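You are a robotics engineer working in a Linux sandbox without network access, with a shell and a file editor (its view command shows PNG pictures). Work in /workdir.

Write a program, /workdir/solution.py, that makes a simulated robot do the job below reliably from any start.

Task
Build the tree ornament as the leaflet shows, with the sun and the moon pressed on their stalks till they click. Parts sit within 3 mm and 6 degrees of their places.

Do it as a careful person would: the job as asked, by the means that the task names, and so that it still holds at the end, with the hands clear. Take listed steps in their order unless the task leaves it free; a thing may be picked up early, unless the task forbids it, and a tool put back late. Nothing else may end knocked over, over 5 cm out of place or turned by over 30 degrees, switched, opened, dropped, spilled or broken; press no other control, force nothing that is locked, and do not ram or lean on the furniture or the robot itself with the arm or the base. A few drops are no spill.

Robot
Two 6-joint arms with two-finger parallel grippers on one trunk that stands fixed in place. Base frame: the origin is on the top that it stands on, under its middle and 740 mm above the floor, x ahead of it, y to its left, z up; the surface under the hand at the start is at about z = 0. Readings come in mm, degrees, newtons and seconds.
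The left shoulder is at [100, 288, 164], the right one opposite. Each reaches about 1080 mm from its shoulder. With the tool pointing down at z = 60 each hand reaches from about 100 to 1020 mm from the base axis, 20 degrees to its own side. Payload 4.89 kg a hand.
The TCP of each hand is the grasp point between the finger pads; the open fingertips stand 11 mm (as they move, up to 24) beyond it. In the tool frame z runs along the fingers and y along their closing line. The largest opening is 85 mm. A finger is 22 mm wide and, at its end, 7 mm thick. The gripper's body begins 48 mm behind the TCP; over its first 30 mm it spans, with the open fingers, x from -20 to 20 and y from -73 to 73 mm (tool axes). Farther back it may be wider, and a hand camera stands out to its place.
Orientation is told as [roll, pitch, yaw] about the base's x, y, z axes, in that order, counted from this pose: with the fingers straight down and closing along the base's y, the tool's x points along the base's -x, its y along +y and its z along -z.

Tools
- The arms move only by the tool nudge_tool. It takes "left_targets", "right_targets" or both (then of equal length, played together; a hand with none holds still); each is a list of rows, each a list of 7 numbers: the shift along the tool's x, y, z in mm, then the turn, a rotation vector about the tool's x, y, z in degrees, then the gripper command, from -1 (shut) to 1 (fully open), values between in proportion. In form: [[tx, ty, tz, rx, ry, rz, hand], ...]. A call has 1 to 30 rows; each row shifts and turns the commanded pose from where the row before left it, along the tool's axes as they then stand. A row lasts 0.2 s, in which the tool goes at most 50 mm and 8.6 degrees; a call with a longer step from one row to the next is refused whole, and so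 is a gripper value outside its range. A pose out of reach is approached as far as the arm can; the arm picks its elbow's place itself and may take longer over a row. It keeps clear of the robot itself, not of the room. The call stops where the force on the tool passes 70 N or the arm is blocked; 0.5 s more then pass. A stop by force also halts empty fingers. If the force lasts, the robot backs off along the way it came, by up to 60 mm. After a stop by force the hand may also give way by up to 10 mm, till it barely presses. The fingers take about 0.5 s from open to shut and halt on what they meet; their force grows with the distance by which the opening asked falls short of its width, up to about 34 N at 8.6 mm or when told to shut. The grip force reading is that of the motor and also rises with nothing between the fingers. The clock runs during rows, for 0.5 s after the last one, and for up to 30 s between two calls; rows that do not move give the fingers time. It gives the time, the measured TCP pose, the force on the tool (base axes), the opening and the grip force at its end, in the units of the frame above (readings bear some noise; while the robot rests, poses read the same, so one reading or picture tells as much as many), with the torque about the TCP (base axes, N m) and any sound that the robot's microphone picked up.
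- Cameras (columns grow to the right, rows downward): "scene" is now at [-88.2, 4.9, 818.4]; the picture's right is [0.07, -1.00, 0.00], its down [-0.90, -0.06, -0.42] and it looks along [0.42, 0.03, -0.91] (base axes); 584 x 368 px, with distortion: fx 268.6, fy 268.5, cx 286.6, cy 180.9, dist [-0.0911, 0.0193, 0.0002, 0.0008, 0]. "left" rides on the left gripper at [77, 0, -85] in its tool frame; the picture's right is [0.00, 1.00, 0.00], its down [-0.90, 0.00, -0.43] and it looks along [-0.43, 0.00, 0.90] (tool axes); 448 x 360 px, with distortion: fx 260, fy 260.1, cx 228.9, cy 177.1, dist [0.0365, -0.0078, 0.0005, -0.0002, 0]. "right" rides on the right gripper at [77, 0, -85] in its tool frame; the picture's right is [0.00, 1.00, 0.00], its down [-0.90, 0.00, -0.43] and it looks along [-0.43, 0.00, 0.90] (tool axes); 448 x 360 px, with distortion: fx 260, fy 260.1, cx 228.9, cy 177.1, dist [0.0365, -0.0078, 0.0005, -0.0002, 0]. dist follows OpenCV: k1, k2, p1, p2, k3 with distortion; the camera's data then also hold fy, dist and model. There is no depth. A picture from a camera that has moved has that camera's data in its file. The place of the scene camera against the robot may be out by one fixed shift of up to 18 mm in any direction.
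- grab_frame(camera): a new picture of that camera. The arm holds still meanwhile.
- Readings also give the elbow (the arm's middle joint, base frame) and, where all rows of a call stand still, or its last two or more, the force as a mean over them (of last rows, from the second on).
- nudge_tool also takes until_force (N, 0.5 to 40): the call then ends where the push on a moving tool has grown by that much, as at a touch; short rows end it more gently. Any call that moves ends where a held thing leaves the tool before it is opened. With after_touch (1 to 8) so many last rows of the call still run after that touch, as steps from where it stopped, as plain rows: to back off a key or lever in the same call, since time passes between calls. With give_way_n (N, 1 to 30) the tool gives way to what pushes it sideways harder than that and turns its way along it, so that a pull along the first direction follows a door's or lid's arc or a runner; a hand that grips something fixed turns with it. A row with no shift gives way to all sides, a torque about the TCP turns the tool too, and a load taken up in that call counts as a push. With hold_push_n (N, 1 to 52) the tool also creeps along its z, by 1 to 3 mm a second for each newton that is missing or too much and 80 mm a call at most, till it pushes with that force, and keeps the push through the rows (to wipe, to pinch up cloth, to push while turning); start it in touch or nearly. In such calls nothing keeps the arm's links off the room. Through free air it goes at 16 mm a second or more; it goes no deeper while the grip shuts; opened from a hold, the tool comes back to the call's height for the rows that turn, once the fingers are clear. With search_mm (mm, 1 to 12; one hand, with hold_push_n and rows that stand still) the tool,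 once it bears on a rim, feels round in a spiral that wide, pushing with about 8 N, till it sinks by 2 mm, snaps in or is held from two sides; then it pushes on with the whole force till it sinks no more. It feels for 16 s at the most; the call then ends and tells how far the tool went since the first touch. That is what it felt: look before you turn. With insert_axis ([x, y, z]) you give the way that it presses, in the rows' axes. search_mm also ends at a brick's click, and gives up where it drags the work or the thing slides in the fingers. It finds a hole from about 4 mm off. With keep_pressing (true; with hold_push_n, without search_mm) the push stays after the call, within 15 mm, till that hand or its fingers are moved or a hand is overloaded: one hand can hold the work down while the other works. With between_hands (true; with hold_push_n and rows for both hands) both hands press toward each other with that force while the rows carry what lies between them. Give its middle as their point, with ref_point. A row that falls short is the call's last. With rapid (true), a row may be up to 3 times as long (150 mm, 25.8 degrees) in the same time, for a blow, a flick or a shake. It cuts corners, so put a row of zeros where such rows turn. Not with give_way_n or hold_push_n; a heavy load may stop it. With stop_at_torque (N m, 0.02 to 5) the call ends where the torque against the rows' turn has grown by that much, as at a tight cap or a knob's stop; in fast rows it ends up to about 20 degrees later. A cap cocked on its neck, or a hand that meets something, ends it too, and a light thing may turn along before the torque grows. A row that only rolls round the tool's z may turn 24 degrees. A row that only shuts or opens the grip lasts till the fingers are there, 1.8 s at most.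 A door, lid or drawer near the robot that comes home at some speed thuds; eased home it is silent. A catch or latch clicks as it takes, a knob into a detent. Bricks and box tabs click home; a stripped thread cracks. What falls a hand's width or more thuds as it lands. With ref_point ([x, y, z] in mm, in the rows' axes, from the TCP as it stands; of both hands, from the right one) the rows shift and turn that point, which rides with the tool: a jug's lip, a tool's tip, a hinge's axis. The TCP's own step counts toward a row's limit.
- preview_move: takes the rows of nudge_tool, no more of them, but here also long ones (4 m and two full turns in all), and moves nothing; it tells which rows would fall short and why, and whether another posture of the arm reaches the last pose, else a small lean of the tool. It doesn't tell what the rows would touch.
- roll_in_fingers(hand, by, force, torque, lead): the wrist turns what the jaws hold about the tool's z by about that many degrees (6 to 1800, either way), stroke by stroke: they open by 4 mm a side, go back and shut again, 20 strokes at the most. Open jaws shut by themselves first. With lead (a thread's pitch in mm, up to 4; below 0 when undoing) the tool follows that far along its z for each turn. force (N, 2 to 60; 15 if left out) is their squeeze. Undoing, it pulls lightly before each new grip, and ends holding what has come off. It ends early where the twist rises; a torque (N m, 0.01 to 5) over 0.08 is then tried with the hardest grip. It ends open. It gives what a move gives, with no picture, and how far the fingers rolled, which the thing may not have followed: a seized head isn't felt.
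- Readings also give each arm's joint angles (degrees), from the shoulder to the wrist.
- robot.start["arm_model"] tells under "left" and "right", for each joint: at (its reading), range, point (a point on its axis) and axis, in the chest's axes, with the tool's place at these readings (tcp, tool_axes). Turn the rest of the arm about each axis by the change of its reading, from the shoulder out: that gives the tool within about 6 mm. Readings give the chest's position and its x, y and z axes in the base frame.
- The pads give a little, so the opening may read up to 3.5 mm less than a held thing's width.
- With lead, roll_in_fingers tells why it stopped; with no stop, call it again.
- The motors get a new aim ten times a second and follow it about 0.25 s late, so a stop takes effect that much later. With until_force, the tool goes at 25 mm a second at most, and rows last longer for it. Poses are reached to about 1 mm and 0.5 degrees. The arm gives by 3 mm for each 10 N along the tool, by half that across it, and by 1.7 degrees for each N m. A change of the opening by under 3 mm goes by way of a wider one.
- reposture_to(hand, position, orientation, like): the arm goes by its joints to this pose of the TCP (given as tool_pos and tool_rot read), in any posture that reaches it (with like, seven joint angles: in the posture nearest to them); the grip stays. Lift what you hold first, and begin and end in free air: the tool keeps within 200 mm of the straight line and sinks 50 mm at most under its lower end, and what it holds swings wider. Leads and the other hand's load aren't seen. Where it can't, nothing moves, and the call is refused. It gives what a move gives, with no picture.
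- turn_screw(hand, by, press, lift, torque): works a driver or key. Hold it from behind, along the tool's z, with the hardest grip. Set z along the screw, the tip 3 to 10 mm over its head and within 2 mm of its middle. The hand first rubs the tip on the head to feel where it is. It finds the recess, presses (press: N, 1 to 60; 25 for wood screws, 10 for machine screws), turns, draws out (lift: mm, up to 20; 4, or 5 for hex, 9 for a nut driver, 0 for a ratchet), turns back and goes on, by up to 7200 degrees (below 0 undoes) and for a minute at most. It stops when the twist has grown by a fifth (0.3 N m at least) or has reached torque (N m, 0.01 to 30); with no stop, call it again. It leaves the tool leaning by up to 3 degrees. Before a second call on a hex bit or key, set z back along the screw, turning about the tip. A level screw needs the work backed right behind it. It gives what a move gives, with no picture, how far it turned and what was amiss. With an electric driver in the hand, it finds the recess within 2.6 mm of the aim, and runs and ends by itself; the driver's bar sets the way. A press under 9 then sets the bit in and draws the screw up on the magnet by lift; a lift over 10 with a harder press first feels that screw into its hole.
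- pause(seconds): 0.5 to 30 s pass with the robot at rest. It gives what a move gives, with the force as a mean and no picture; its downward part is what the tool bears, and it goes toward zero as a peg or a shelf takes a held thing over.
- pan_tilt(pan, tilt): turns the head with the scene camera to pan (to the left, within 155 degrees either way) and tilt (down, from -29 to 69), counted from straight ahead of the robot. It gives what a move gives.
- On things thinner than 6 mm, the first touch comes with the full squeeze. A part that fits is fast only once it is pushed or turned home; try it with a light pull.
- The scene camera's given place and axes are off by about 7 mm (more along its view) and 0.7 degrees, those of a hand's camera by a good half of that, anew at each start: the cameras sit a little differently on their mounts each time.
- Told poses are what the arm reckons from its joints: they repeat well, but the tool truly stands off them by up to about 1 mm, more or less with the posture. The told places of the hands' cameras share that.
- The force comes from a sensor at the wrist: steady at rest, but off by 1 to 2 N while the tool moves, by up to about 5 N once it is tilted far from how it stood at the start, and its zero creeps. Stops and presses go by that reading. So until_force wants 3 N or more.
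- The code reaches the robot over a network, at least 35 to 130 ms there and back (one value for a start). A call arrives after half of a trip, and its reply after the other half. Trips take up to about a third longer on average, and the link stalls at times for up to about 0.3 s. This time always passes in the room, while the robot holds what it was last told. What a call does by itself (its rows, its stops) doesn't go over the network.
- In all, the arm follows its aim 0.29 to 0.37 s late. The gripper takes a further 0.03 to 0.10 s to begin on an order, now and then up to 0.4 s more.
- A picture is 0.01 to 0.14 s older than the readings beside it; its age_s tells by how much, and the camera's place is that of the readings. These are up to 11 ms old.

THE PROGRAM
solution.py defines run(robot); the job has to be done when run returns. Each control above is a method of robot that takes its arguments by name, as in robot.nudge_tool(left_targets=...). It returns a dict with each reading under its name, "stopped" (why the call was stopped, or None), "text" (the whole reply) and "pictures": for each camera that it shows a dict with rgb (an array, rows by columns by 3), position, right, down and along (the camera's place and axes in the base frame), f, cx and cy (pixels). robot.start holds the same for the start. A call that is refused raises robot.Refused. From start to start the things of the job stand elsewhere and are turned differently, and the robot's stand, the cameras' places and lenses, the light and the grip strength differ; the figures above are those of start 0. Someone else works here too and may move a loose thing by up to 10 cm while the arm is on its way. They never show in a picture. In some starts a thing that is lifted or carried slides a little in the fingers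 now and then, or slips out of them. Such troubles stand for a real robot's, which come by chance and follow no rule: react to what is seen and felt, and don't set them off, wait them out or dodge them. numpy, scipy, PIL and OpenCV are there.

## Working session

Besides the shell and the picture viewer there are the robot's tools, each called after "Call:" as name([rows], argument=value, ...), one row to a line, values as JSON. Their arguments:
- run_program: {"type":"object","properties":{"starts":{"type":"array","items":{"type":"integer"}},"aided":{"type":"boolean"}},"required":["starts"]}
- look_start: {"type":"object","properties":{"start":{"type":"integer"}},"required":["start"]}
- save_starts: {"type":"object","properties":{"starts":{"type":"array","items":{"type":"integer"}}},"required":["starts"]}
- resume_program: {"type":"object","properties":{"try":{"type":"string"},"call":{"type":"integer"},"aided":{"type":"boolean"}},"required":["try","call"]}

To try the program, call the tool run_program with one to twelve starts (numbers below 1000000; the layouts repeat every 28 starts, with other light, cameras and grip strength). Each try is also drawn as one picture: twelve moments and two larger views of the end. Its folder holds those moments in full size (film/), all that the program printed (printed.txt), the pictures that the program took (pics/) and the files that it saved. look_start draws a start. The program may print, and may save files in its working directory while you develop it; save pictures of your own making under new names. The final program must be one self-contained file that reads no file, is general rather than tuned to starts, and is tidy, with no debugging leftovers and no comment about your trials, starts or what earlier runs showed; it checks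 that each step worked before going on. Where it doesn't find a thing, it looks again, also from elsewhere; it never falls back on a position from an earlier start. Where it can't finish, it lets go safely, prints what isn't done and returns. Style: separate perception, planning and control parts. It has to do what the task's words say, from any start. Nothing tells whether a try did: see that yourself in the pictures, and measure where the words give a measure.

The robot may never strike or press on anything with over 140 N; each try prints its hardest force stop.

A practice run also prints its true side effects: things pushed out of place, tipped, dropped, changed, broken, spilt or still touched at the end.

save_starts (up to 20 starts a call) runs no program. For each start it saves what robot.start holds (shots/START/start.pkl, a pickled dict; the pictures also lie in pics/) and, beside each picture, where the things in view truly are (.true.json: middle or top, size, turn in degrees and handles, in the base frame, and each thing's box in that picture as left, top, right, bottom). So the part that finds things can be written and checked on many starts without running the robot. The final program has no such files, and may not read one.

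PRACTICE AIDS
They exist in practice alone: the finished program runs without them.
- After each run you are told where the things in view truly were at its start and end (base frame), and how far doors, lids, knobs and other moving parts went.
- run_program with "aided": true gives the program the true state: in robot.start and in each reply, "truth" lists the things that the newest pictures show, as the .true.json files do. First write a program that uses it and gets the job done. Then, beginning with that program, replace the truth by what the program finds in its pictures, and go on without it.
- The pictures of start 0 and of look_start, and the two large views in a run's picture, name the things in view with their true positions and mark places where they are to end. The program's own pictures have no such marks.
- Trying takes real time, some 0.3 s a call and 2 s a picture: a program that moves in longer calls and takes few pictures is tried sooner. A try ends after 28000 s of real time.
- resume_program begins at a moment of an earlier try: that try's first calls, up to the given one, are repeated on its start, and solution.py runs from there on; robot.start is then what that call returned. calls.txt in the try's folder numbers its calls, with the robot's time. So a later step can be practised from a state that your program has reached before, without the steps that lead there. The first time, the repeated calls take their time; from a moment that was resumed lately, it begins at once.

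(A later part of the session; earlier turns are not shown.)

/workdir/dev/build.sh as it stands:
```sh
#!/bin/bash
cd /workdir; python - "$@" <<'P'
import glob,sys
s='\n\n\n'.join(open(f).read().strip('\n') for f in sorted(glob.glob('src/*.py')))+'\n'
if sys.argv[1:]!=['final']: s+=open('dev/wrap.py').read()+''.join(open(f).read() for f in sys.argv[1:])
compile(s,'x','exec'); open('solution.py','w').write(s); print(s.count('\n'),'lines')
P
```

Call:
run_program(starts=[108,109,110,111,112,113,114,115,116,117,118,119])

```text
start 108: the program ran to its end; ended at 524 s after 287 calls; force stops 0; side effects: none; picture: runs/023_start108/film.png
truly, at the start (base frame, mm): tall wooden tree half middle [435.0, 180.0, 66.0], turned -90.0 degrees; green resin tree half middle [435.0, -240.0, 72.0], turned -90.0 degrees; short wooden tree half middle [245.0, 180.0, 53.0], turned -90.0 degrees; teal resin tree half middle [245.0, -240.0, 54.0], turned -90.0 degrees; tall wooden tree half middle [340.0, 180.0, 66.0], turned -90.0 degrees; green resin tree half middle [340.0, -240.0, 72.0], turned -90.0 degrees; long walnut stalk middle [295.0, -325.0, 86.0], turned -90.0 degrees; short walnut stalk middle [295.0, 265.0, 66.0], turned -90.0 degrees; orange sun ball middle [152.0, -223.0, 17.0], turned 23.0 degrees; white moon ball middle [246.0, -350.0, 27.0], turned -87.0 degrees; ornament leaflet middle [619.0, -20.0, 133.0], turned -94.0 degrees; red t-shirt middle [618.0, 377.0, 31.0], its own corners (two of the hem, then the upper outer ends) [[695.0, 384.0, 1.0], [623.0, 374.0, 1.0], [567.0, 478.0, 1.0], [672.0, 302.0, 1.0]], the middle of its top edge [533.0, 401.0, 5.0], 20% lying open; blue ornament base middle [337.0, -30.0, 28.0], turned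 -90.0 degrees; ornament parts board middle [335.0, -30.0, 15.0], turned -90.0 degrees
truly, at the end (base frame, mm): tall wooden tree half middle [317.0, 65.0, 77.0], turned -90.0 degrees; green resin tree half middle [318.0, -125.0, 98.0], turned 0.0 degrees; short wooden tree half middle [309.0, -30.0, 64.0], turned -90.0 degrees; teal resin tree half middle [309.0, -29.0, 80.0], turned 0.0 degrees; tall wooden tree half middle [317.0, -125.0, 77.0], turned -90.0 degrees; green resin tree half middle [316.0, 65.0, 98.0], turned 0.0 degrees; long walnut stalk middle [377.0, 18.0, 97.0], turned -30.0 degrees; short walnut stalk middle [377.0, -78.0, 77.0], turned -119.0 degrees; orange sun ball middle [377.0, 18.0, 178.0], turned 39.0 degrees; white moon ball middle [377.0, -78.0, 133.0], turned -43.0 degrees; red t-shirt middle [618.0, 377.0, 31.0], its own corners (two of the hem, then the upper outer ends) [[695.0, 384.0, 1.0], [623.0, 374.0, 1.0], [567.0, 478.0, 1.0], [672.0, 302.0, 1.0]], the middle of its top edge [533.0, 401.0, 5.0], 20% lying open
The ornament is built.

start 109: the program ran to its end; ended at 635 s after 328 calls; force stops 0; side effects: none; picture: runs/023_start109/film.png
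truly, at the start (base frame, mm): tall wooden tree half middle [335.0, 180.0, 66.0], turned -90.0 degrees; green resin tree half middle [335.0, -240.0, 72.0], turned -90.0 degrees; short wooden tree half middle [145.0, 180.0, 53.0], turned -90.0 degrees; teal resin tree half middle [145.0, -240.0, 54.0], turned -90.0 degrees; tall wooden tree half middle [240.0, 180.0, 66.0], turned -90.0 degrees; green resin tree half middle [240.0, -240.0, 72.0], turned -90.0 degrees; long walnut stalk middle [195.0, -325.0, 86.0], turned -90.0 degrees; short walnut stalk middle [195.0, 265.0, 66.0], turned -90.0 degrees; orange sun ball middle [46.0, 108.0, 17.0], turned -43.0 degrees; white moon ball middle [236.0, -376.0, 13.0], turned -86.0 degrees; ornament leaflet middle [514.0, -16.0, 133.0], turned -89.0 degrees; red t-shirt middle [518.0, 377.0, 31.0], its own corners (two of the hem, then the upper outer ends) [[595.0, 384.0, 1.0], [523.0, 374.0, 1.0], [467.0, 478.0, 1.0], [572.0, 302.0, 1.0]], the middle of its top edge [433.0, 401.0, 5.0], 20% lying open; blue ornament base middle [237.0, -30.0, 28.0], turned -90.0 degrees; ornament parts board middle [235.0, -30.0, 15.0], turned -90.0 degrees
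truly, at the end (base frame, mm): tall wooden tree half middle [218.0, 65.0, 77.0], turned -90.0 degrees; green resin tree half middle [218.0, -125.0, 98.0], turned 0.0 degrees; short wooden tree half middle [210.0, -30.0, 64.0], turned -90.0 degrees; teal resin tree half middle [210.0, -31.0, 80.0], turned 0.0 degrees; tall wooden tree half middle [218.0, -125.0, 77.0], turned -90.0 degrees; green resin tree half middle [218.0, 65.0, 98.0], turned 0.0 degrees; long walnut stalk middle [277.0, 18.0, 97.0], turned -30.0 degrees; short walnut stalk middle [277.0, -78.0, 77.0], turned -122.0 degrees; orange sun ball middle [277.0, 18.0, 178.0], turned -12.0 degrees; white moon ball middle [277.0, -78.0, 133.0], turned 50.0 degrees; red t-shirt middle [518.0, 377.0, 31.0], its own corners (two of the hem, then the upper outer ends) [[595.0, 384.0, 1.0], [523.0, 374.0, 1.0], [467.0, 478.0, 1.0], [572.0, 302.0, 1.0]], the middle of its top edge [433.0, 401.0, 5.0], 20% lying open
Trying again: the moon has to be taken another way.
The ornament is built.

start 110: the program ran to its end; ended at 783 s after 394 calls; force stops 0; side effects: none; picture: runs/023_start110/film.png
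truly, at the start (base frame, mm): tall wooden tree half middle [335.0, 230.0, 66.0], turned -90.0 degrees; green resin tree half middle [335.0, -190.0, 72.0], turned -90.0 degrees; short wooden tree half middle [145.0, 230.0, 53.0], turned -90.0 degrees; teal resin tree half middle [145.0, -190.0, 54.0], turned -90.0 degrees; tall wooden tree half middle [240.0, 230.0, 66.0], turned -90.0 degrees; green resin tree half middle [240.0, -190.0, 72.0], turned -90.0 degrees; long walnut stalk middle [195.0, -275.0, 86.0], turned -90.0 degrees; orange sun ball middle [93.0, -141.0, 31.0], turned 65.0 degrees; white moon ball middle [62.0, 197.0, 13.0], turned -91.0 degrees; ornament leaflet middle [502.0, 18.0, 133.0], turned -88.0 degrees; red t-shirt middle [518.0, 427.0, 31.0], its own corners (two of the hem, then the upper outer ends) [[595.0, 434.0, 1.0], [523.0, 424.0, 1.0], [467.0, 528.0, 1.0], [572.0, 352.0, 1.0]], the middle of its top edge [433.0, 451.0, 5.0], 20% lying open; blue ornament base middle [237.0, 20.0, 28.0], turned -90.0 degrees; ornament parts board middle [235.0, 20.0, 15.0], turned -90.0 degrees
truly, at the end (base frame, mm): tall wooden tree half middle [217.0, 115.0, 77.0], turned -90.0 degrees; green resin tree half middle [341.0, -190.0, 72.0], turned -90.0 degrees; short wooden tree half middle [209.0, 20.0, 64.0], turned -90.0 degrees; teal resin tree half middle [209.0, 21.0, 80.0], turned 180.0 degrees; tall wooden tree half middle [217.0, -75.0, 77.0], turned -90.0 degrees; green resin tree half middle [287.0, -190.0, 54.0], turned -90.0 degrees; long walnut stalk middle [277.0, 68.0, 97.0], turned -30.0 degrees; short walnut stalk middle [277.0, -28.0, 77.0], turned -146.0 degrees; orange sun ball middle [277.0, 68.0, 178.0], turned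 64.0 degrees; white moon ball middle [277.0, -28.0, 133.0], turned -94.0 degrees; red t-shirt middle [518.0, 427.0, 31.0], its own corners (two of the hem, then the upper outer ends) [[595.0, 434.0, 1.0], [523.0, 424.0, 1.0], [467.0, 528.0, 1.0], [572.0, 352.0, 1.0]], the middle of its top edge [433.0, 451.0, 5.0], 20% lying open
Trying again: the teal resin half did not go into its seat.
Trying again: the left resin half slipped out of the fingers.
Trying again: the fingers met something on their way to the left resin half.
Trying again: the fingers met something on their way to the left resin half.
Trying again: the fingers met something on their way to the left resin half.
Trying again: the fingers met something on their way to the left resin half.
Trying again: the fingers met something on their way to the left resin half.
Trying again: the fingers met something on their way to the left resin half.
Trying again: the fingers met something on their way to the left resin half.
Trying again: the fingers met something on their way to the left resin half.
Trying again: the fingers met something on their way to the left resin half.
Trying again: the fingers met something on their way to the left resin half.
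Trying again: the fingers met something on their way to the left resin half.
Giving up: the left resin half could not be seated.
Not done: left resin half, right resin half.

start 111: the program ran to its end; ended at 532 s after 290 calls; force stops 0; side effects: none; picture: runs/023_start111/film.png
truly, at the start (base frame, mm): tall wooden tree half middle [385.0, 180.0, 66.0], turned -90.0 degrees; green resin tree half middle [385.0, -240.0, 72.0], turned -90.0 degrees; short wooden tree half middle [195.0, 180.0, 53.0], turned -90.0 degrees; teal resin tree half middle [195.0, -240.0, 54.0], turned -90.0 degrees; tall wooden tree half middle [290.0, 180.0, 66.0], turned -90.0 degrees; green resin tree half middle [290.0, -240.0, 72.0], turned -90.0 degrees; long walnut stalk middle [245.0, -325.0, 86.0], turned -90.0 degrees; short walnut stalk middle [245.0, 265.0, 66.0], turned -90.0 degrees; orange sun ball middle [199.0, 251.0, 31.0], turned 84.0 degrees; white moon ball middle [111.0, 221.0, 13.0], turned -106.0 degrees; ornament leaflet middle [568.0, -59.0, 133.0], turned -91.0 degrees; red t-shirt middle [568.0, 377.0, 31.0], its own corners (two of the hem, then the upper outer ends) [[645.0, 384.0, 1.0], [573.0, 374.0, 1.0], [517.0, 478.0, 1.0], [622.0, 302.0, 1.0]], the middle of its top edge [483.0, 401.0, 5.0], 20% lying open; blue ornament base middle [287.0, -30.0, 28.0], turned -90.0 degrees; ornament parts board middle [285.0, -30.0, 15.0], turned -90.0 degrees
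truly, at the end (base frame, mm): tall wooden tree half middle [266.0, 65.0, 77.0], turned -90.0 degrees; green resin tree half middle [266.0, -125.0, 98.0], turned 0.0 degrees; short wooden tree half middle [259.0, -30.0, 64.0], turned -90.0 degrees; teal resin tree half middle [259.0, -30.0, 80.0], turned 0.0 degrees; tall wooden tree half middle [266.0, -125.0, 77.0], turned -90.0 degrees; green resin tree half middle [266.0, 65.0, 98.0], turned 0.0 degrees; long walnut stalk middle [326.0, 18.0, 97.0], turned -31.0 degrees; short walnut stalk middle [326.0, -78.0, 77.0], turned -120.0 degrees; orange sun ball middle [326.0, 18.0, 178.0], turned 68.0 degrees; white moon ball middle [326.0, -78.0, 133.0], turned -107.0 degrees; red t-shirt middle [568.0, 377.0, 31.0], its own corners (two of the hem, then the upper outer ends) [[645.0, 384.0, 1.0], [573.0, 374.0, 1.0], [517.0, 478.0, 1.0], [622.0, 302.0, 1.0]], the middle of its top edge [483.0, 401.0, 5.0], 20% lying open; ornament leaflet middle [568.0, -59.0, 133.0], turned -91.0 degrees
The ornament is built.

start 112: the program ran to its end; ended at 558 s after 304 calls; force stops 0; side effects: none; picture: runs/023_start112/film.png
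truly, at the start (base frame, mm): tall wooden tree half middle [335.0, 230.0, 66.0], turned -90.0 degrees; green resin tree half middle [335.0, -190.0, 72.0], turned -90.0 degrees; short wooden tree half middle [145.0, 230.0, 53.0], turned -90.0 degrees; teal resin tree half middle [145.0, -190.0, 54.0], turned -90.0 degrees; tall wooden tree half middle [240.0, 230.0, 66.0], turned -90.0 degrees; green resin tree half middle [240.0, -190.0, 72.0], turned -90.0 degrees; long walnut stalk middle [195.0, -275.0, 86.0], turned -90.0 degrees; orange sun ball middle [343.0, 69.0, 31.0], turned 43.0 degrees; white moon ball middle [7.0, 129.0, 13.0], turned 49.0 degrees; ornament leaflet middle [498.0, 51.0, 133.0], turned -90.0 degrees; red t-shirt middle [518.0, 427.0, 31.0], its own corners (two of the hem, then the upper outer ends) [[595.0, 434.0, 1.0], [523.0, 424.0, 1.0], [467.0, 528.0, 1.0], [572.0, 352.0, 1.0]], the middle of its top edge [433.0, 451.0, 5.0], 20% lying open; blue ornament base middle [237.0, 20.0, 28.0], turned -90.0 degrees; ornament parts board middle [235.0, 20.0, 15.0], turned -90.0 degrees
truly, at the end (base frame, mm): tall wooden tree half middle [218.0, 115.0, 77.0], turned -90.0 degrees; green resin tree half middle [218.0, -74.0, 98.0], turned 0.0 degrees; short wooden tree half middle [210.0, 20.0, 64.0], turned -90.0 degrees; teal resin tree half middle [210.0, 20.0, 80.0], turned 0.0 degrees; tall wooden tree half middle [218.0, -74.0, 77.0], turned 90.0 degrees; green resin tree half middle [218.0, 115.0, 98.0], turned 0.0 degrees; long walnut stalk middle [277.0, 68.0, 97.0], turned -30.0 degrees; short walnut stalk middle [277.0, -28.0, 77.0], turned -147.0 degrees; orange sun ball middle [277.0, 68.0, 178.0], turned 43.0 degrees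; white moon ball middle [277.0, -28.0, 133.0], turned 79.0 degrees; red t-shirt middle [518.0, 427.0, 31.0], its own corners (two of the hem, then the upper outer ends) [[595.0, 434.0, 1.0], [523.0, 424.0, 1.0], [467.0, 528.0, 1.0], [572.0, 352.0, 1.0]], the middle of its top edge [433.0, 451.0, 5.0], 20% lying open; ornament leaflet middle [498.0, 51.0, 133.0], turned -90.0 degrees
Trying again: the right wooden half did not go into its seat.
The ornament is built.

start 113: the program ran to its end; ended at 516 s after 288 calls; force stops 0; side effects: none; picture: runs/023_start113/film.png
truly, at the start (base frame, mm): tall wooden tree half middle [385.0, 230.0, 66.0], turned -90.0 degrees; green resin tree half middle [385.0, -190.0, 72.0], turned -90.0 degrees; short wooden tree half middle [195.0, 230.0, 53.0], turned -90.0 degrees; teal resin tree half middle [195.0, -190.0, 54.0], turned -90.0 degrees; tall wooden tree half middle [290.0, 230.0, 66.0], turned -90.0 degrees; green resin tree half middle [290.0, -190.0, 72.0], turned -90.0 degrees; long walnut stalk middle [245.0, -275.0, 86.0], turned -90.0 degrees; short walnut stalk middle [245.0, 315.0, 66.0], turned -90.0 degrees; orange sun ball middle [414.0, 145.0, 31.0], turned 101.0 degrees; white moon ball middle [323.0, 207.0, 27.0], turned -167.0 degrees; ornament leaflet middle [566.0, 47.0, 133.0], turned -89.0 degrees; red t-shirt middle [568.0, 427.0, 31.0], its own corners (two of the hem, then the upper outer ends) [[645.0, 434.0, 1.0], [573.0, 424.0, 1.0], [517.0, 528.0, 1.0], [622.0, 352.0, 1.0]], the middle of its top edge [483.0, 451.0, 5.0], 20% lying open; blue ornament base middle [287.0, 20.0, 28.0], turned -90.0 degrees; ornament parts board middle [285.0, 20.0, 15.0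], turned -90.0 degrees
truly, at the end (base frame, mm): tall wooden tree half middle [267.0, 115.0, 77.0], turned -90.0 degrees; green resin tree half middle [268.0, -75.0, 98.0], turned 0.0 degrees; short wooden tree half middle [259.0, 20.0, 64.0], turned -90.0 degrees; teal resin tree half middle [259.0, 20.0, 80.0], turned 0.0 degrees; tall wooden tree half middle [268.0, -75.0, 77.0], turned -90.0 degrees; green resin tree half middle [266.0, 115.0, 98.0], turned 0.0 degrees; long walnut stalk middle [327.0, 68.0, 97.0], turned -30.0 degrees; short walnut stalk middle [327.0, -28.0, 77.0], turned -150.0 degrees; orange sun ball middle [327.0, 68.0, 178.0], turned 88.0 degrees; white moon ball middle [327.0, -28.0, 133.0], turned 164.0 degrees; red t-shirt middle [568.0, 427.0, 31.0], its own corners (two of the hem, then the upper outer ends) [[645.0, 434.0, 1.0], [573.0, 424.0, 1.0], [517.0, 528.0, 1.0], [622.0, 352.0, 1.0]], the middle of its top edge [483.0, 451.0, 5.0], 20% lying open; ornament leaflet middle [566.0, 47.0, 133.0], turned -89.0 degrees
The ornament is built.

start 114: the program ran to its end; ended at 545 s after 300 calls; force stops 0; side effects: none; picture: runs/023_start114/film.png
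truly, at the start (base frame, mm): tall wooden tree half middle [435.0, 180.0, 66.0], turned -90.0 degrees; green resin tree half middle [435.0, -240.0, 72.0], turned -90.0 degrees; short wooden tree half middle [245.0, 180.0, 53.0], turned -90.0 degrees; teal resin tree half middle [245.0, -240.0, 54.0], turned -90.0 degrees; tall wooden tree half middle [340.0, 180.0, 66.0], turned -90.0 degrees; green resin tree half middle [340.0, -240.0, 72.0], turned -90.0 degrees; long walnut stalk middle [295.0, -325.0, 86.0], turned -90.0 degrees; short walnut stalk middle [295.0, 265.0, 66.0], turned -90.0 degrees; orange sun ball middle [101.0, 170.0, 18.0], turned -105.0 degrees; white moon ball middle [448.0, -62.0, 27.0], turned -81.0 degrees; ornament leaflet middle [623.0, -29.0, 133.0], turned -89.0 degrees; red t-shirt middle [618.0, 377.0, 31.0], its own corners (two of the hem, then the upper outer ends) [[695.0, 384.0, 1.0], [623.0, 374.0, 1.0], [567.0, 478.0, 1.0], [672.0, 302.0, 1.0]], the middle of its top edge [533.0, 401.0, 5.0], 20% lying open; blue ornament base middle [337.0, -30.0, 28.0], turned -90.0 degrees; ornament parts board middle [335.0, -30.0, 15.0], turned -90.0 degrees
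truly, at the end (base frame, mm): tall wooden tree half middle [317.0, 65.0, 77.0], turned -90.0 degrees; green resin tree half middle [318.0, -125.0, 98.0], turned 0.0 degrees; short wooden tree half middle [309.0, -30.0, 64.0], turned -90.0 degrees; teal resin tree half middle [309.0, -30.0, 80.0], turned 0.0 degrees; tall wooden tree half middle [317.0, -125.0, 77.0], turned -90.0 degrees; green resin tree half middle [317.0, 65.0, 98.0], turned 0.0 degrees; long walnut stalk middle [377.0, 18.0, 97.0], turned -31.0 degrees; short walnut stalk middle [377.0, -78.0, 77.0], turned -120.0 degrees; orange sun ball middle [377.0, 18.0, 178.0], turned 69.0 degrees; white moon ball middle [377.0, -78.0, 133.0], turned -81.0 degrees; red t-shirt middle [618.0, 377.0, 31.0], its own corners (two of the hem, then the upper outer ends) [[695.0, 384.0, 1.0], [623.0, 374.0, 1.0], [567.0, 478.0, 1.0], [672.0, 302.0, 1.0]], the middle of its top edge [533.0, 401.0, 5.0], 20% lying open
Trying again: the right arm cannot reach.
The ornament is built.

start 115: the program ran to its end; ended at 603 s after 292 calls; force stops 0; side effects: none; picture: runs/023_start115/film.png
truly, at the start (base frame, mm): tall wooden tree half middle [335.0, 230.0, 66.0], turned -90.0 degrees; green resin tree half middle [335.0, -190.0, 72.0], turned -90.0 degrees; short wooden tree half middle [145.0, 230.0, 53.0], turned -90.0 degrees; teal resin tree half middle [145.0, -190.0, 54.0], turned -90.0 degrees; tall wooden tree half middle [240.0, 230.0, 66.0], turned -90.0 degrees; green resin tree half middle [240.0, -190.0, 72.0], turned -90.0 degrees; long walnut stalk middle [195.0, -275.0, 86.0], turned -90.0 degrees; orange sun ball middle [105.0, -34.0, 31.0], turned 98.0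 degrees; white moon ball middle [179.0, -225.0, 27.0], turned -21.0 degrees; ornament leaflet middle [531.0, 27.0, 133.0], turned -91.0 degrees; red t-shirt middle [518.0, 427.0, 31.0], its own corners (two of the hem, then the upper outer ends) [[595.0, 434.0, 1.0], [523.0, 424.0, 1.0], [467.0, 528.0, 1.0], [572.0, 352.0, 1.0]], the middle of its top edge [433.0, 451.0, 5.0], 20% lying open; blue ornament base middle [237.0, 20.0, 28.0], turned -90.0 degrees; ornament parts board middle [235.0, 20.0, 15.0], turned -90.0 degrees
truly, at the end (base frame, mm): tall wooden tree half middle [216.0, 115.0, 77.0], turned -90.0 degrees; green resin tree half middle [216.0, -75.0, 98.0], turned 0.0 degrees; short wooden tree half middle [209.0, 20.0, 64.0], turned -90.0 degrees; teal resin tree half middle [209.0, 20.0, 80.0], turned 0.0 degrees; tall wooden tree half middle [216.0, -75.0, 77.0], turned -90.0 degrees; green resin tree half middle [216.0, 115.0, 98.0], turned 0.0 degrees; long walnut stalk middle [277.0, 68.0, 97.0], turned -31.0 degrees; short walnut stalk middle [277.0, -28.0, 77.0], turned -143.0 degrees; orange sun ball middle [277.0, 68.0, 178.0], turned 83.0 degrees; white moon ball middle [277.0, -28.0, 133.0], turned -7.0 degrees; red t-shirt middle [518.0, 427.0, 31.0], its own corners (two of the hem, then the upper outer ends) [[595.0, 434.0, 1.0], [523.0, 424.0, 1.0], [467.0, 528.0, 1.0], [572.0, 352.0, 1.0]], the middle of its top edge [433.0, 451.0, 5.0], 20% lying open
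The ornament is built.

start 116: the program ran to its end; ended at 514 s after 288 calls; force stops 0; side effects: none; picture: runs/023_start116/film.png
truly, at the start (base frame, mm): tall wooden tree half middle [335.0, 230.0, 66.0], turned -90.0 degrees; green resin tree half middle [335.0, -190.0, 72.0], turned -90.0 degrees; short wooden tree half middle [145.0, 230.0, 53.0], turned -90.0 degrees; teal resin tree half middle [145.0, -190.0, 54.0], turned -90.0 degrees; tall wooden tree half middle [240.0, 230.0, 66.0], turned -90.0 degrees; green resin tree half middle [240.0, -190.0, 72.0], turned -90.0 degrees; long walnut stalk middle [195.0, -275.0, 86.0], turned -90.0 degrees; short walnut stalk middle [195.0, 315.0, 66.0], turned -90.0 degrees; orange sun ball middle [34.0, 136.0, 17.0], turned -107.0 degrees; white moon ball middle [296.0, -269.0, 27.0], turned 3.0 degrees; ornament leaflet middle [516.0, 29.0, 133.0], turned -90.0 degrees; blue ornament base middle [237.0, 20.0, 28.0], turned -90.0 degrees; red t-shirt middle [518.0, 427.0, 31.0], its own corners (two of the hem, then the upper outer ends) [[595.0, 434.0, 1.0], [523.0, 424.0, 1.0], [467.0, 528.0, 1.0], [572.0, 352.0, 1.0]], the middle of its top edge [433.0, 451.0, 5.0], 20% lying open; ornament parts board middle [235.0, 20.0, 15.0], turned -90.0 degrees
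truly, at the end (base frame, mm): tall wooden tree half middle [216.0, 115.0, 77.0], turned -90.0 degrees; green resin tree half middle [216.0, -75.0, 98.0], turned 0.0 degrees; short wooden tree half middle [209.0, 20.0, 64.0], turned -90.0 degrees; teal resin tree half middle [209.0, 20.0, 80.0], turned 0.0 degrees; tall wooden tree half middle [216.0, -75.0, 77.0], turned -90.0 degrees; green resin tree half middle [216.0, 115.0, 98.0], turned 0.0 degrees; long walnut stalk middle [277.0, 68.0, 97.0], turned -32.0 degrees; short walnut stalk middle [277.0, -28.0, 77.0], turned -120.0 degrees; orange sun ball middle [277.0, 68.0, 178.0], turned -77.0 degrees; white moon ball middle [277.0, -28.0, 133.0], turned 48.0 degrees; red t-shirt middle [518.0, 427.0, 31.0], its own corners (two of the hem, then the upper outer ends) [[595.0, 434.0, 1.0], [523.0, 424.0, 1.0], [467.0, 528.0, 1.0], [572.0, 352.0, 1.0]], the middle of its top edge [433.0, 451.0, 5.0], 20% lying open; ornament leaflet middle [516.0, 29.0, 133.0], turned -90.0 degrees
The ornament is built.

start 117: the program ran to its end; ended at 676 s after 373 calls; force stops 0; side effects: none; picture: runs/023_start117/film.png
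truly, at the start (base frame, mm): tall wooden tree half middle [335.0, 230.0, 66.0], turned -90.0 degrees; green resin tree half middle [335.0, -190.0, 72.0], turned -90.0 degrees; short wooden tree half middle [145.0, 230.0, 53.0], turned -90.0 degrees; teal resin tree half middle [145.0, -190.0, 54.0], turned -90.0 degrees; tall wooden tree half middle [240.0, 230.0, 66.0], turned -90.0 degrees; green resin tree half middle [240.0, -190.0, 72.0], turned -90.0 degrees; long walnut stalk middle [195.0, -275.0, 86.0], turned -90.0 degrees; short walnut stalk middle [195.0, 315.0, 66.0], turned -90.0 degrees; orange sun ball middle [92.0, -167.0, 31.0], turned -38.0 degrees; white moon ball middle [107.0, 257.0, 27.0], turned 53.0 degrees; ornament leaflet middle [514.0, 50.0, 133.0], turned -85.0 degrees; red t-shirt middle [518.0, 427.0, 31.0], its own corners (two of the hem, then the upper outer ends) [[595.0, 434.0, 1.0], [523.0, 424.0, 1.0], [467.0, 528.0, 1.0], [572.0, 352.0, 1.0]], the middle of its top edge [433.0, 451.0, 5.0], 20% lying open; blue ornament base middle [237.0, 20.0, 28.0], turned -90.0 degrees
truly, at the end (base frame, mm): tall wooden tree half middle [217.0, 115.0, 77.0], turned -91.0 degrees; green resin tree half middle [218.0, -76.0, 98.0], turned 0.0 degrees; short wooden tree half middle [209.0, 20.0, 64.0], turned -90.0 degrees; teal resin tree half middle [209.0, 20.0, 80.0], turned 0.0 degrees; tall wooden tree half middle [218.0, -75.0, 77.0], turned -90.0 degrees; green resin tree half middle [217.0, 115.0, 98.0], turned 0.0 degrees; long walnut stalk middle [277.0, 68.0, 97.0], turned -31.0 degrees; short walnut stalk middle [277.0, -28.0, 77.0], turned -150.0 degrees; orange sun ball middle [277.0, 68.0, 178.0], turned -38.0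 degrees; white moon ball middle [277.0, -28.0, 133.0], turned 38.0 degrees; red t-shirt middle [518.0, 427.0, 31.0], its own corners (two of the hem, then the upper outer ends) [[595.0, 434.0, 1.0], [523.0, 424.0, 1.0], [467.0, 528.0, 1.0], [572.0, 352.0, 1.0]], the middle of its top edge [433.0, 451.0, 5.0], 20% lying open; ornament leaflet middle [514.0, 50.0, 133.0], turned -85.0 degrees
The ornament is built.

start 118: the program ran to its end; ended at 571 s after 296 calls; force stops 0; side effects: none; picture: runs/023_start118/film.png
truly, at the start (base frame, mm): tall wooden tree half middle [385.0, 180.0, 66.0], turned -90.0 degrees; green resin tree half middle [385.0, -240.0, 72.0], turned -90.0 degrees; short wooden tree half middle [195.0, 180.0, 53.0], turned -90.0 degrees; teal resin tree half middle [195.0, -240.0, 54.0], turned -90.0 degrees; tall wooden tree half middle [290.0, 180.0, 66.0], turned -90.0 degrees; green resin tree half middle [290.0, -240.0, 72.0], turned -90.0 degrees; long walnut stalk middle [245.0, -325.0, 86.0], turned -90.0 degrees; short walnut stalk middle [245.0, 265.0, 66.0], turned -90.0 degrees; orange sun ball middle [83.0, 77.0, 17.0], turned 95.0 degrees; white moon ball middle [404.0, 87.0, 27.0], turned 18.0 degrees; ornament leaflet middle [554.0, -65.0, 133.0], turned -87.0 degrees; red t-shirt middle [568.0, 377.0, 31.0], its own corners (two of the hem, then the upper outer ends) [[645.0, 384.0, 1.0], [573.0, 374.0, 1.0], [517.0, 478.0, 1.0], [622.0, 302.0, 1.0]], the middle of its top edge [483.0, 401.0, 5.0], 20% lying open; blue ornament base middle [287.0, -30.0, 28.0], turned -90.0 degrees; ornament parts board middle [285.0, -30.0, 15.0], turned -90.0 degrees
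truly, at the end (base frame, mm): tall wooden tree half middle [267.0, 65.0, 77.0], turned -90.0 degrees; green resin tree half middle [268.0, -124.0, 98.0], turned 0.0 degrees; short wooden tree half middle [258.0, -30.0, 64.0], turned -90.0 degrees; teal resin tree half middle [258.0, -31.0, 80.0], turned 0.0 degrees; tall wooden tree half middle [268.0, -124.0, 77.0], turned -90.0 degrees; green resin tree half middle [266.0, 66.0, 98.0], turned 0.0 degrees; long walnut stalk middle [327.0, 18.0, 97.0], turned -30.0 degrees; short walnut stalk middle [327.0, -78.0, 77.0], turned -113.0 degrees; orange sun ball middle [327.0, 18.0, 178.0], turned 66.0 degrees; white moon ball middle [327.0, -78.0, 133.0], turned 6.0 degrees; red t-shirt middle [568.0, 377.0, 31.0], its own corners (two of the hem, then the upper outer ends) [[645.0, 384.0, 1.0], [573.0, 374.0, 1.0], [517.0, 478.0, 1.0], [622.0, 302.0, 1.0]], the middle of its top edge [483.0, 401.0, 5.0], 20% lying open; ornament leaflet middle [554.0, -65.0, 133.0], turned -87.0 degrees
The ornament is built.

start 119: the program ran to its end; ended at 676 s after 363 calls; force stops 0; side effects: none; picture: runs/023_start119/film.png
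truly, at the start (base frame, mm): tall wooden tree half middle [385.0, 130.0, 66.0], turned -90.0 degrees; green resin tree half middle [385.0, -290.0, 72.0], turned -90.0 degrees; short wooden tree half middle [195.0, 130.0, 53.0], turned -90.0 degrees; teal resin tree half middle [195.0, -290.0, 54.0], turned -90.0 degrees; tall wooden tree half middle [290.0, 130.0, 66.0], turned -90.0 degrees; green resin tree half middle [290.0, -290.0, 72.0], turned -90.0 degrees; long walnut stalk middle [245.0, -375.0, 86.0], turned -90.0 degrees; short walnut stalk middle [245.0, 215.0, 66.0], turned -90.0 degrees; orange sun ball middle [358.0, 222.0, 31.0], turned -69.0 degrees; white moon ball middle [340.0, -456.0, 13.0], turned -134.0 degrees; ornament leaflet middle [552.0, -77.0, 133.0], turned -89.0 degrees; red t-shirt middle [568.0, 327.0, 31.0], its own corners (two of the hem, then the upper outer ends) [[645.0, 334.0, 1.0], [573.0, 324.0, 1.0], [517.0, 428.0, 1.0], [622.0, 252.0, 1.0]], the middle of its top edge [483.0, 351.0, 5.0], 20% lying open; blue ornament base middle [287.0, -80.0, 28.0], turned -90.0 degrees; ornament parts board middle [285.0, -80.0, 15.0], turned -90.0 degrees
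truly, at the end (base frame, mm): tall wooden tree half middle [266.0, 15.0, 77.0], turned -90.0 degrees; green resin tree half middle [268.0, -176.0, 98.0], turned 0.0 degrees; short wooden tree half middle [259.0, -80.0, 64.0], turned -90.0 degrees; teal resin tree half middle [258.0, -80.0, 80.0], turned 0.0 degrees; tall wooden tree half middle [268.0, -175.0, 77.0], turned -90.0 degrees; green resin tree half middle [266.0, 15.0, 98.0], turned 0.0 degrees; long walnut stalk middle [327.0, -32.0, 97.0], turned -30.0 degrees; short walnut stalk middle [327.0, -128.0, 77.0], turned -120.0 degrees; orange sun ball middle [327.0, -32.0, 178.0], turned -99.0 degrees; white moon ball middle [327.0, -128.0, 133.0], turned -112.0 degrees; red t-shirt middle [568.0, 327.0, 31.0], its own corners (two of the hem, then the upper outer ends) [[645.0, 334.0, 1.0], [573.0, 324.0, 1.0], [517.0, 428.0, 1.0], [622.0, 252.0, 1.0]], the middle of its top edge [483.0, 351.0, 5.0], 20% lying open; ornament leaflet middle [552.0, -77.0, 133.0], turned -89.0 degrees
Trying again: the moon has to be taken another way.
Trying again: the moon has to be taken another way.
Trying again: the moon has to be taken another way.
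The ornament is built.
```

View /workdir/runs/023_start110/film.png

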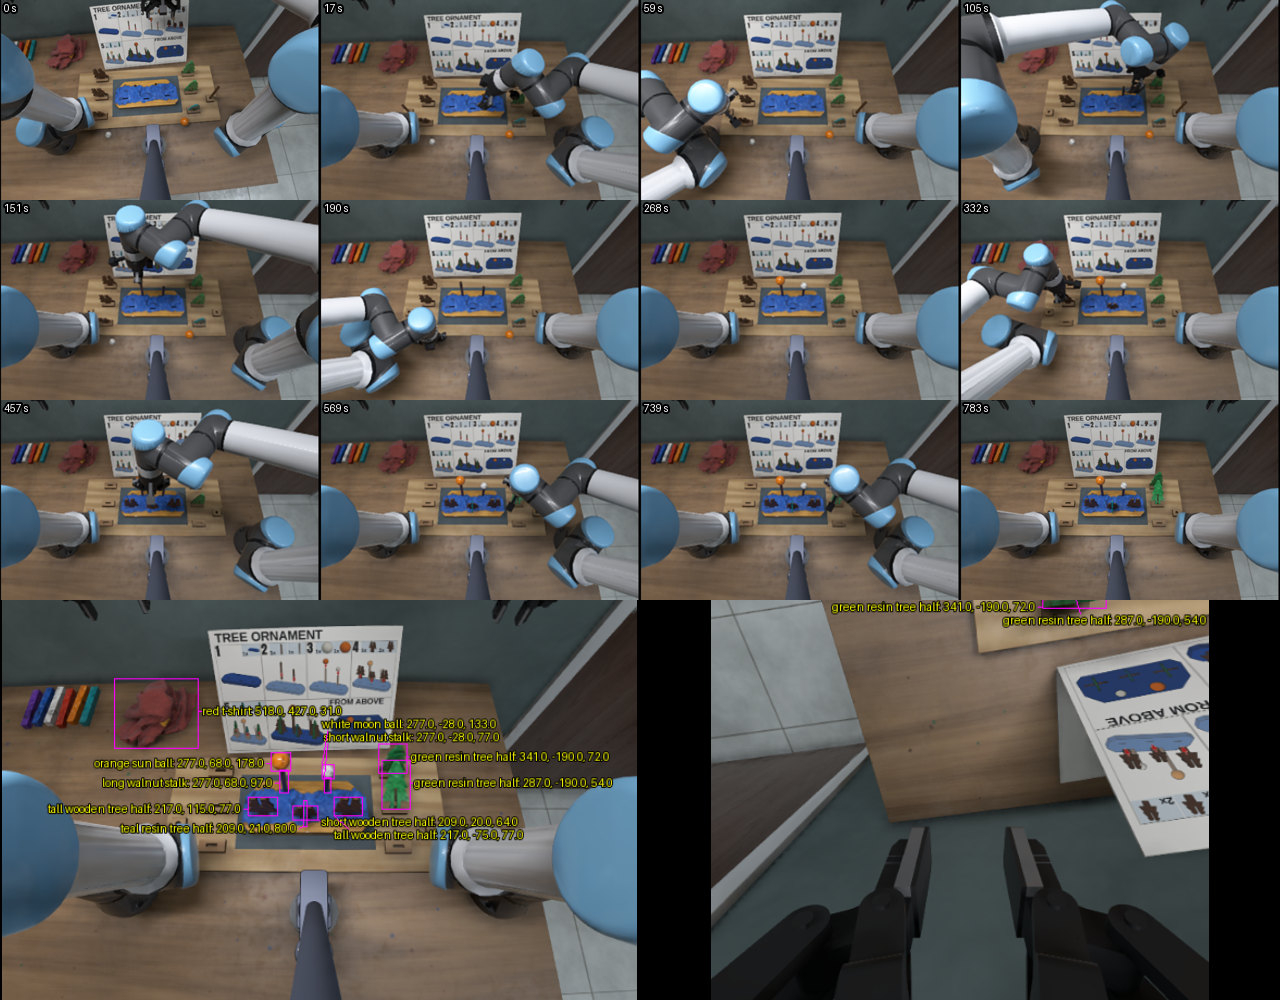

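```bash
cd /workdir && ls runs/023_start110 runs/023_start110/film; ls runs/023_start110/pics | wc -l; sed -n 1,5p runs/023_start110/calls.txt | cut -c1-300; sed -n 255,330p runs/023_start110/calls.txt | cut -c1-220
```

```text
runs/023_start110:
calls.txt
film
film.png
pics
printed.txt
solution.py

runs/023_start110/film:
00_0s.png
01_17s.png
02_59s.png
03_105s.png
04_151s.png
05_190s.png
06_268s.png
07_332s.png
08_457s.png
09_569s.png
10_739s.png
11_783s.png
178
1 1.1 s pan_tilt
2 3.6 s nudge_tool
3 5.4 s nudge_tool
4 5.4 s grab_frame
5 11.6 s nudge_tool
255 500.1 s nudge_tool
256 500.1 s grab_frame
257 507.2 s nudge_tool
258 508.1 s nudge_tool
259 508.3 s grab_frame
260 511.3 s nudge_tool
261 512.2 s nudge_tool
262 512.3 s grab_frame
263 515.9 s nudge_tool
264 516.8 s nudge_tool
265 516.8 s grab_frame
266 519.4 s nudge_tool
267 522.0 s nudge_tool
268 523.5 s nudge_tool
269 524.8 s nudge_tool
270 526.7 s nudge_tool
271 527.5 s nudge_tool
272 531.0 s nudge_tool
273 532.5 s nudge_tool
274 532.5 s grab_frame
275 536.3 s nudge_tool
276 537.2 s nudge_tool
277 537.3 s grab_frame
278 539.8 s nudge_tool
279 540.7 s nudge_tool
280 540.7 s grab_frame
281 547.6 s nudge_tool
282 548.5 s nudge_tool
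283 548.5 s grab_frame
284 567.8 s nudge_tool
285 568.7 s nudge_tool
286 568.8 s grab_frame
287 572.3 s nudge_tool
288 573.2 s nudge_tool
289 573.2 s grab_frame
290 576.4 s nudge_tool
291 578.9 s nudge_tool
292 580.5 s nudge_tool
293 582.4 s nudge_tool
294 584.9 s nudge_tool
295 586.2 s nudge_tool
296 586.3 s grab_frame
297 590.2 s nudge_tool
298 591.1 s nudge_tool
299 591.1 s grab_frame
300 595.4 s nudge_tool
301 598.0 s nudge_tool
302 599.5 s nudge_tool
303 601.4 s nudge_tool
304 607.8 s nudge_tool
305 609.1 s nudge_tool
306 609.1 s grab_frame
307 614.0 s nudge_tool
308 614.9 s nudge_tool
309 615.0 s grab_frame
310 619.3 s nudge_tool
311 621.9 s nudge_tool
312 623.5 s nudge_tool
313 625.4 s nudge_tool
314 627.5 s nudge_tool
315 628.8 s nudge_tool
316 628.9 s grab_frame
317 632.4 s nudge_tool
318 633.3 s nudge_tool
319 633.4 s grab_frame
320 636.7 s nudge_tool
321 639.2 s nudge_tool
322 640.8 s nudge_tool
323 642.6 s nudge_tool
324 649.0 s nudge_tool
325 650.3 s nudge_tool
326 650.4 s grab_frame
327 653.9 s nudge_tool
328 654.8 s nudge_tool
329 654.9 s grab_frame
330 657.9 s nudge_tool
```

```bash
cd /workdir && ls runs/023_start110/pics | grep png | tail -36 | tr '\n' ' '; python - <<'P'
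import glob,cv2,numpy as np
fs=sorted(glob.glob('runs/023_start110/pics/*.png'))[-28:-16]
ims=[cv2.resize(cv2.imread(f),(448,360)) for f in fs]
for f,i in zip(fs,ims): cv2.putText(i,f.split('/')[-1],(3,14),0,0.5,(0,255,255),1)
cv2.imwrite('v/m.png',np.vstack([np.hstack(ims[k:k+4]) for k in range(0,12,4)]))
P
cat dev/wrap.py | head -80
```

```text
260_right.png 263_right.png 272_right.png 281_left.png 284_left.png 289_right.png 296_right.png 299_right.png 303_right.png 306_right.png 315_right.png 318_right.png 322_right.png 325_right.png 329_right.png 332_right.png 339_right.png 342_right.png 350_right.png 353_right.png 360_right.png 364_right.png 371_right.png 374_right.png 382_right.png 385_right.png 392_right.png 395_right.png 403_right.png 406_right.png 413_right.png 416_right.png 424_right.png 427_right.png 434_right.png 437_right.png 

# ---- development logging (not part of the final program) ----
import sys as _s, pickle as _p, time as _t, traceback as _tb, re as _re
np.set_printoptions(precision=1, suppress=True, linewidth=200)
_LOG = open('log.txt', 'w'); _S = dict(t=0, truth=[], n=0, k=0, rig=None, pic=0); _REC = []
def _log(*a): _LOG.write(' '.join(map(str, (_S['k'], f"{_S['t']:.0f}s", *a))) + '\n'); _LOG.flush()
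_print = print
def print(*a): _log('PRINT', *a); _print(*a)
_NAMES = {'short stalk': 'short walnut', 'long stalk': 'long walnut', 'moon': 'white moon', 'sun': 'orange sun', 'short wooden half': 'short wooden', 'right wooden half': 'tall', 'left wooden half': 'tall', 'teal resin half': 'teal', 'left resin half': 'green', 'right resin half': 'green', 'ornament base': 'blue orn', 'parts board': 'ornament parts'}
def _vs(thing):
    if thing.pose is None or thing.name not in _NAMES: return ''
    sh = thing.shape; m = (sh.radius - sh.flat) / 2 * Z if isinstance(sh, Ball) else sh.middle if isinstance(sh, Piece) else (2, 0, 28) if isinstance(sh, Base) else (0, 0, 15)
    c = apply(thing.pose, [m])[0]; T = [t for t in _S['truth'] if t['name'].startswith(_NAMES[thing.name])]
    s = f'{thing.name} {c} tilt {angle_between(z_axis(thing.pose), Z):.1f}'
    if T: t = min(T, key=lambda t: norm(t['centre'] - c)); s += f" ERR {c - t['centre']} ttilt {t['tilt']}"
    return s
class _Robot:
    def __init__(s, r): s.r = r; s.start = r.start; s.Refused = r.Refused
    def __getattr__(s, name):
        def call(**k):
            o = getattr(s.r, name)(**k); _S['k'] += 1; _S['t'] = o.get('time', _S['t']); _S['truth'] = o.get('truth', _S['truth']); _S['o'] = o
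            if name == 'grab_frame': _S['pic'] += 1
            return o
        return call
_read = Arm._read
def _r(self, o):
    _read(self, o)
    if o is not _S.get('o'): return
    h = self.hand; st = [f.name for f in _tb.extract_stack()[-6:-2] if not f.name.startswith('_')]
    ex = ' '.join(l for l in o['text'].split('\n') if not l.startswith(('time', 'left_', 'right_', 'chest', 'head', 'left joints', 'right joints')))
    ex = _re.sub(r'\((left|right) hand\): |; the commanded pose.*', '', ex).replace('the force on the tool changed by as much as was asked', 'TOUCH')
    if self.load: self.load.pose = self.pose @ self.grip
    _log(h[0], '.'.join(st[-3:]), place(self.pose), 'F', np.array(o[h + '_ft_force']), 'op', o[h + '_opening'], o[h + '_grip_force'], _vs(self.load) if self.load else '', ex)
Arm._read = _r
_vi = View.__init__
def _v(self, picture, mount, spheres): _vi(self, picture, mount, spheres); self.n = _S['pic']; _REC.append(('view', self.n, mount, spheres.astype(np.float32)))
View.__init__ = _v
def _sol(solids): return np.array([np.r_[s.pose.ravel(), s.half, s.radius] for s in solids], np.float32)
def _nm(shape): return next((k for k, v in globals().items() if v is shape), type(shape).__name__)
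_fit = fit_outline
def fit_outline(views, shape, pose, slack, solids, mount_slack=FIXED):
    _REC.append(('fit', _S['k'], [v.n for v in views], _nm(shape), pose, slack, _sol(solids), mount_slack, _S['truth']))
    p, a = _fit(views, shape, pose, slack, solids, mount_slack)
    _log('FIT', _nm(shape), [v.n for v in views], f'agree {a:.2f} moved', place(p - pose), rotation_vector(p @ inv(pose)), *(['mount', place(views[0].mount), rotation_vector(views[0].mount)] if np.any(mount_slack) else []))
    return p, a
_ref = Surveyor.refine
def _rf(self, thing, *a, **k): r = _ref(self, thing, *a, **k); _log('SEEN', _vs(thing)); return r
Surveyor.refine = _rf
_spot = spot
def spot(view, shape, solids, *a, **k):
    r = _spot(view, shape, solids, *a, **k); _REC.append(('spot', _S['k'], view.n, _nm(shape), view.mount, _sol(solids))); _log('SPOT', _nm(shape), view.n, *[place(p).round() for p in r]); return r
_sock = find_socket
def find_socket(*a):
    r = _sock(*a); _log('SOCKET', None if r is None else f'{angle_between(r, -Z):.0f}'); return r
_run = run
def run(robot):
    try: _run(_Robot(robot))
    except Exception: _log(_tb.format_exc()); raise
    finally: _log('CPU', round(_t.process_time())); _p.dump(_REC, open('rec.dat', 'wb'))
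```

View /workdir/v/m.png

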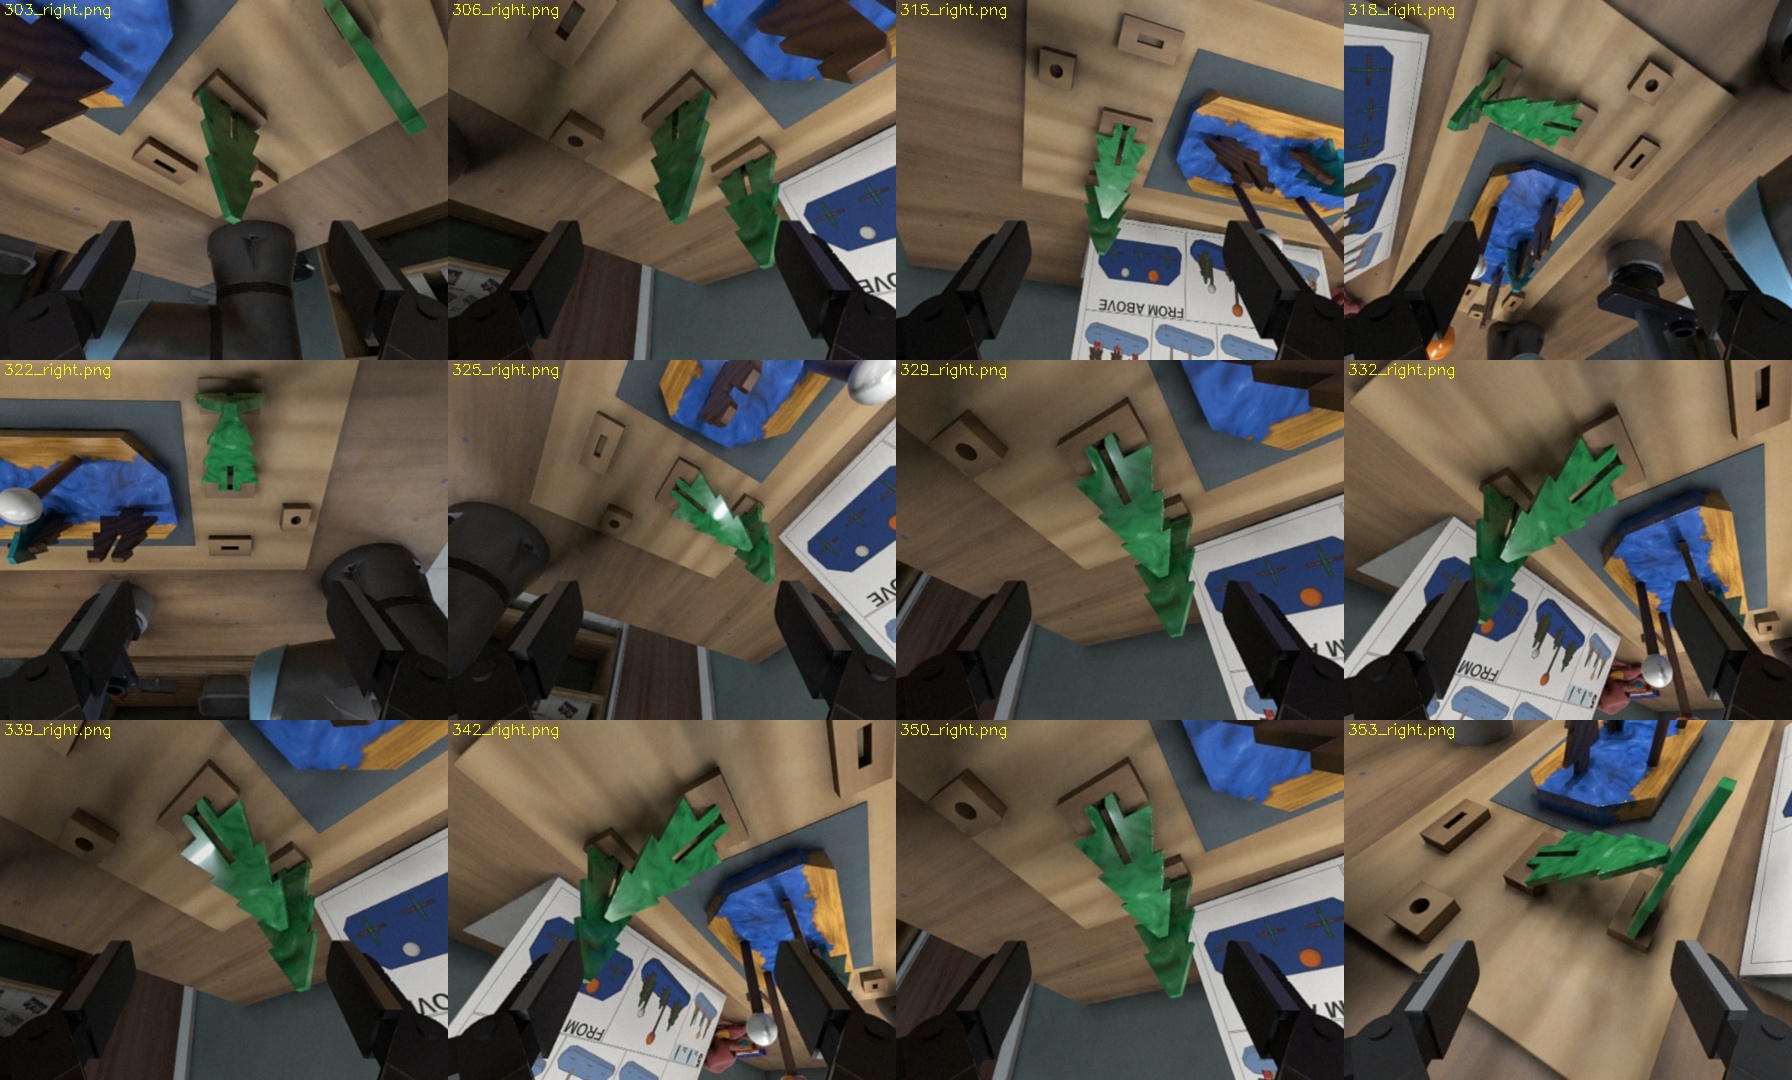

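```bash
cd /workdir && dev/build.sh && ls dev
```

```text
1724 lines
M.pkl
base0.py
base1.py
bench.py
build.sh
cam0.py
ed.py
lg.sh
lib.py
m2.pkl
mock.py
mocks.sh
mont.py
rec.py
short.sh
showfit.py
sum.py
t1.py
t10.py
t11.py
t12.py
t13.py
t14.py
t2.py
t20.py
t21.py
t22.py
t23.py
t24.py
t25.py
t26.py
t27.py
t28.py
t29.py
t3.py
t30.py
t31.py
t32.py
t33.py
t34.py
t35.py
t36.py
t37.py
t38.py
t39.py
t4.py
t40.py
t41.py
t42.py
t43.py
t44.py
t45.py
t46.py
t47.py
t48.py
t5.py
t6.py
t7.py
t8.py
t9.py
unpk.py
wrap.py
x_drop.py
```

Call:
run_program(starts=[110], aided=true)

```text
start 110: the program ran to its end; ended at 634 s after 332 calls; force stops 0; side effects: none; picture: runs/024_start110/film.png
truly, at the start (base frame, mm): tall wooden tree half middle [335.0, 230.0, 66.0], turned -90.0 degrees; green resin tree half middle [335.0, -190.0, 72.0], turned -90.0 degrees; short wooden tree half middle [145.0, 230.0, 53.0], turned -90.0 degrees; teal resin tree half middle [145.0, -190.0, 54.0], turned -90.0 degrees; tall wooden tree half middle [240.0, 230.0, 66.0], turned -90.0 degrees; green resin tree half middle [240.0, -190.0, 72.0], turned -90.0 degrees; long walnut stalk middle [195.0, -275.0, 86.0], turned -90.0 degrees; orange sun ball middle [93.0, -141.0, 31.0], turned 65.0 degrees; white moon ball middle [62.0, 197.0, 13.0], turned -91.0 degrees; ornament leaflet middle [502.0, 18.0, 133.0], turned -88.0 degrees; red t-shirt middle [518.0, 427.0, 31.0], its own corners (two of the hem, then the upper outer ends) [[595.0, 434.0, 1.0], [523.0, 424.0, 1.0], [467.0, 528.0, 1.0], [572.0, 352.0, 1.0]], the middle of its top edge [433.0, 451.0, 5.0], 20% lying open; blue ornament base middle [237.0, 20.0, 28.0], turned -90.0 degrees; ornament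 parts board middle [235.0, 20.0, 15.0], turned -90.0 degrees
truly, at the end (base frame, mm): tall wooden tree half middle [218.0, 115.0, 77.0], turned -90.0 degrees; green resin tree half middle [218.0, -75.0, 98.0], turned 0.0 degrees; short wooden tree half middle [209.0, 20.0, 64.0], turned -90.0 degrees; teal resin tree half middle [208.0, 20.0, 80.0], turned 0.0 degrees; tall wooden tree half middle [217.0, -75.0, 77.0], turned 90.0 degrees; green resin tree half middle [218.0, 115.0, 98.0], turned 0.0 degrees; long walnut stalk middle [277.0, 68.0, 97.0], turned -30.0 degrees; short walnut stalk middle [277.0, -28.0, 77.0], turned -150.0 degrees; orange sun ball middle [277.0, 68.0, 178.0], turned 64.0 degrees; white moon ball middle [277.0, -28.0, 133.0], turned -92.0 degrees; red t-shirt middle [518.0, 427.0, 31.0], its own corners (two of the hem, then the upper outer ends) [[595.0, 434.0, 1.0], [523.0, 424.0, 1.0], [467.0, 528.0, 1.0], [572.0, 352.0, 1.0]], the middle of its top edge [433.0, 451.0, 5.0], 20% lying open
Trying again: the right wooden half did not go into its seat.
Trying again: the teal resin half slipped out of the fingers.
The ornament is built.
```

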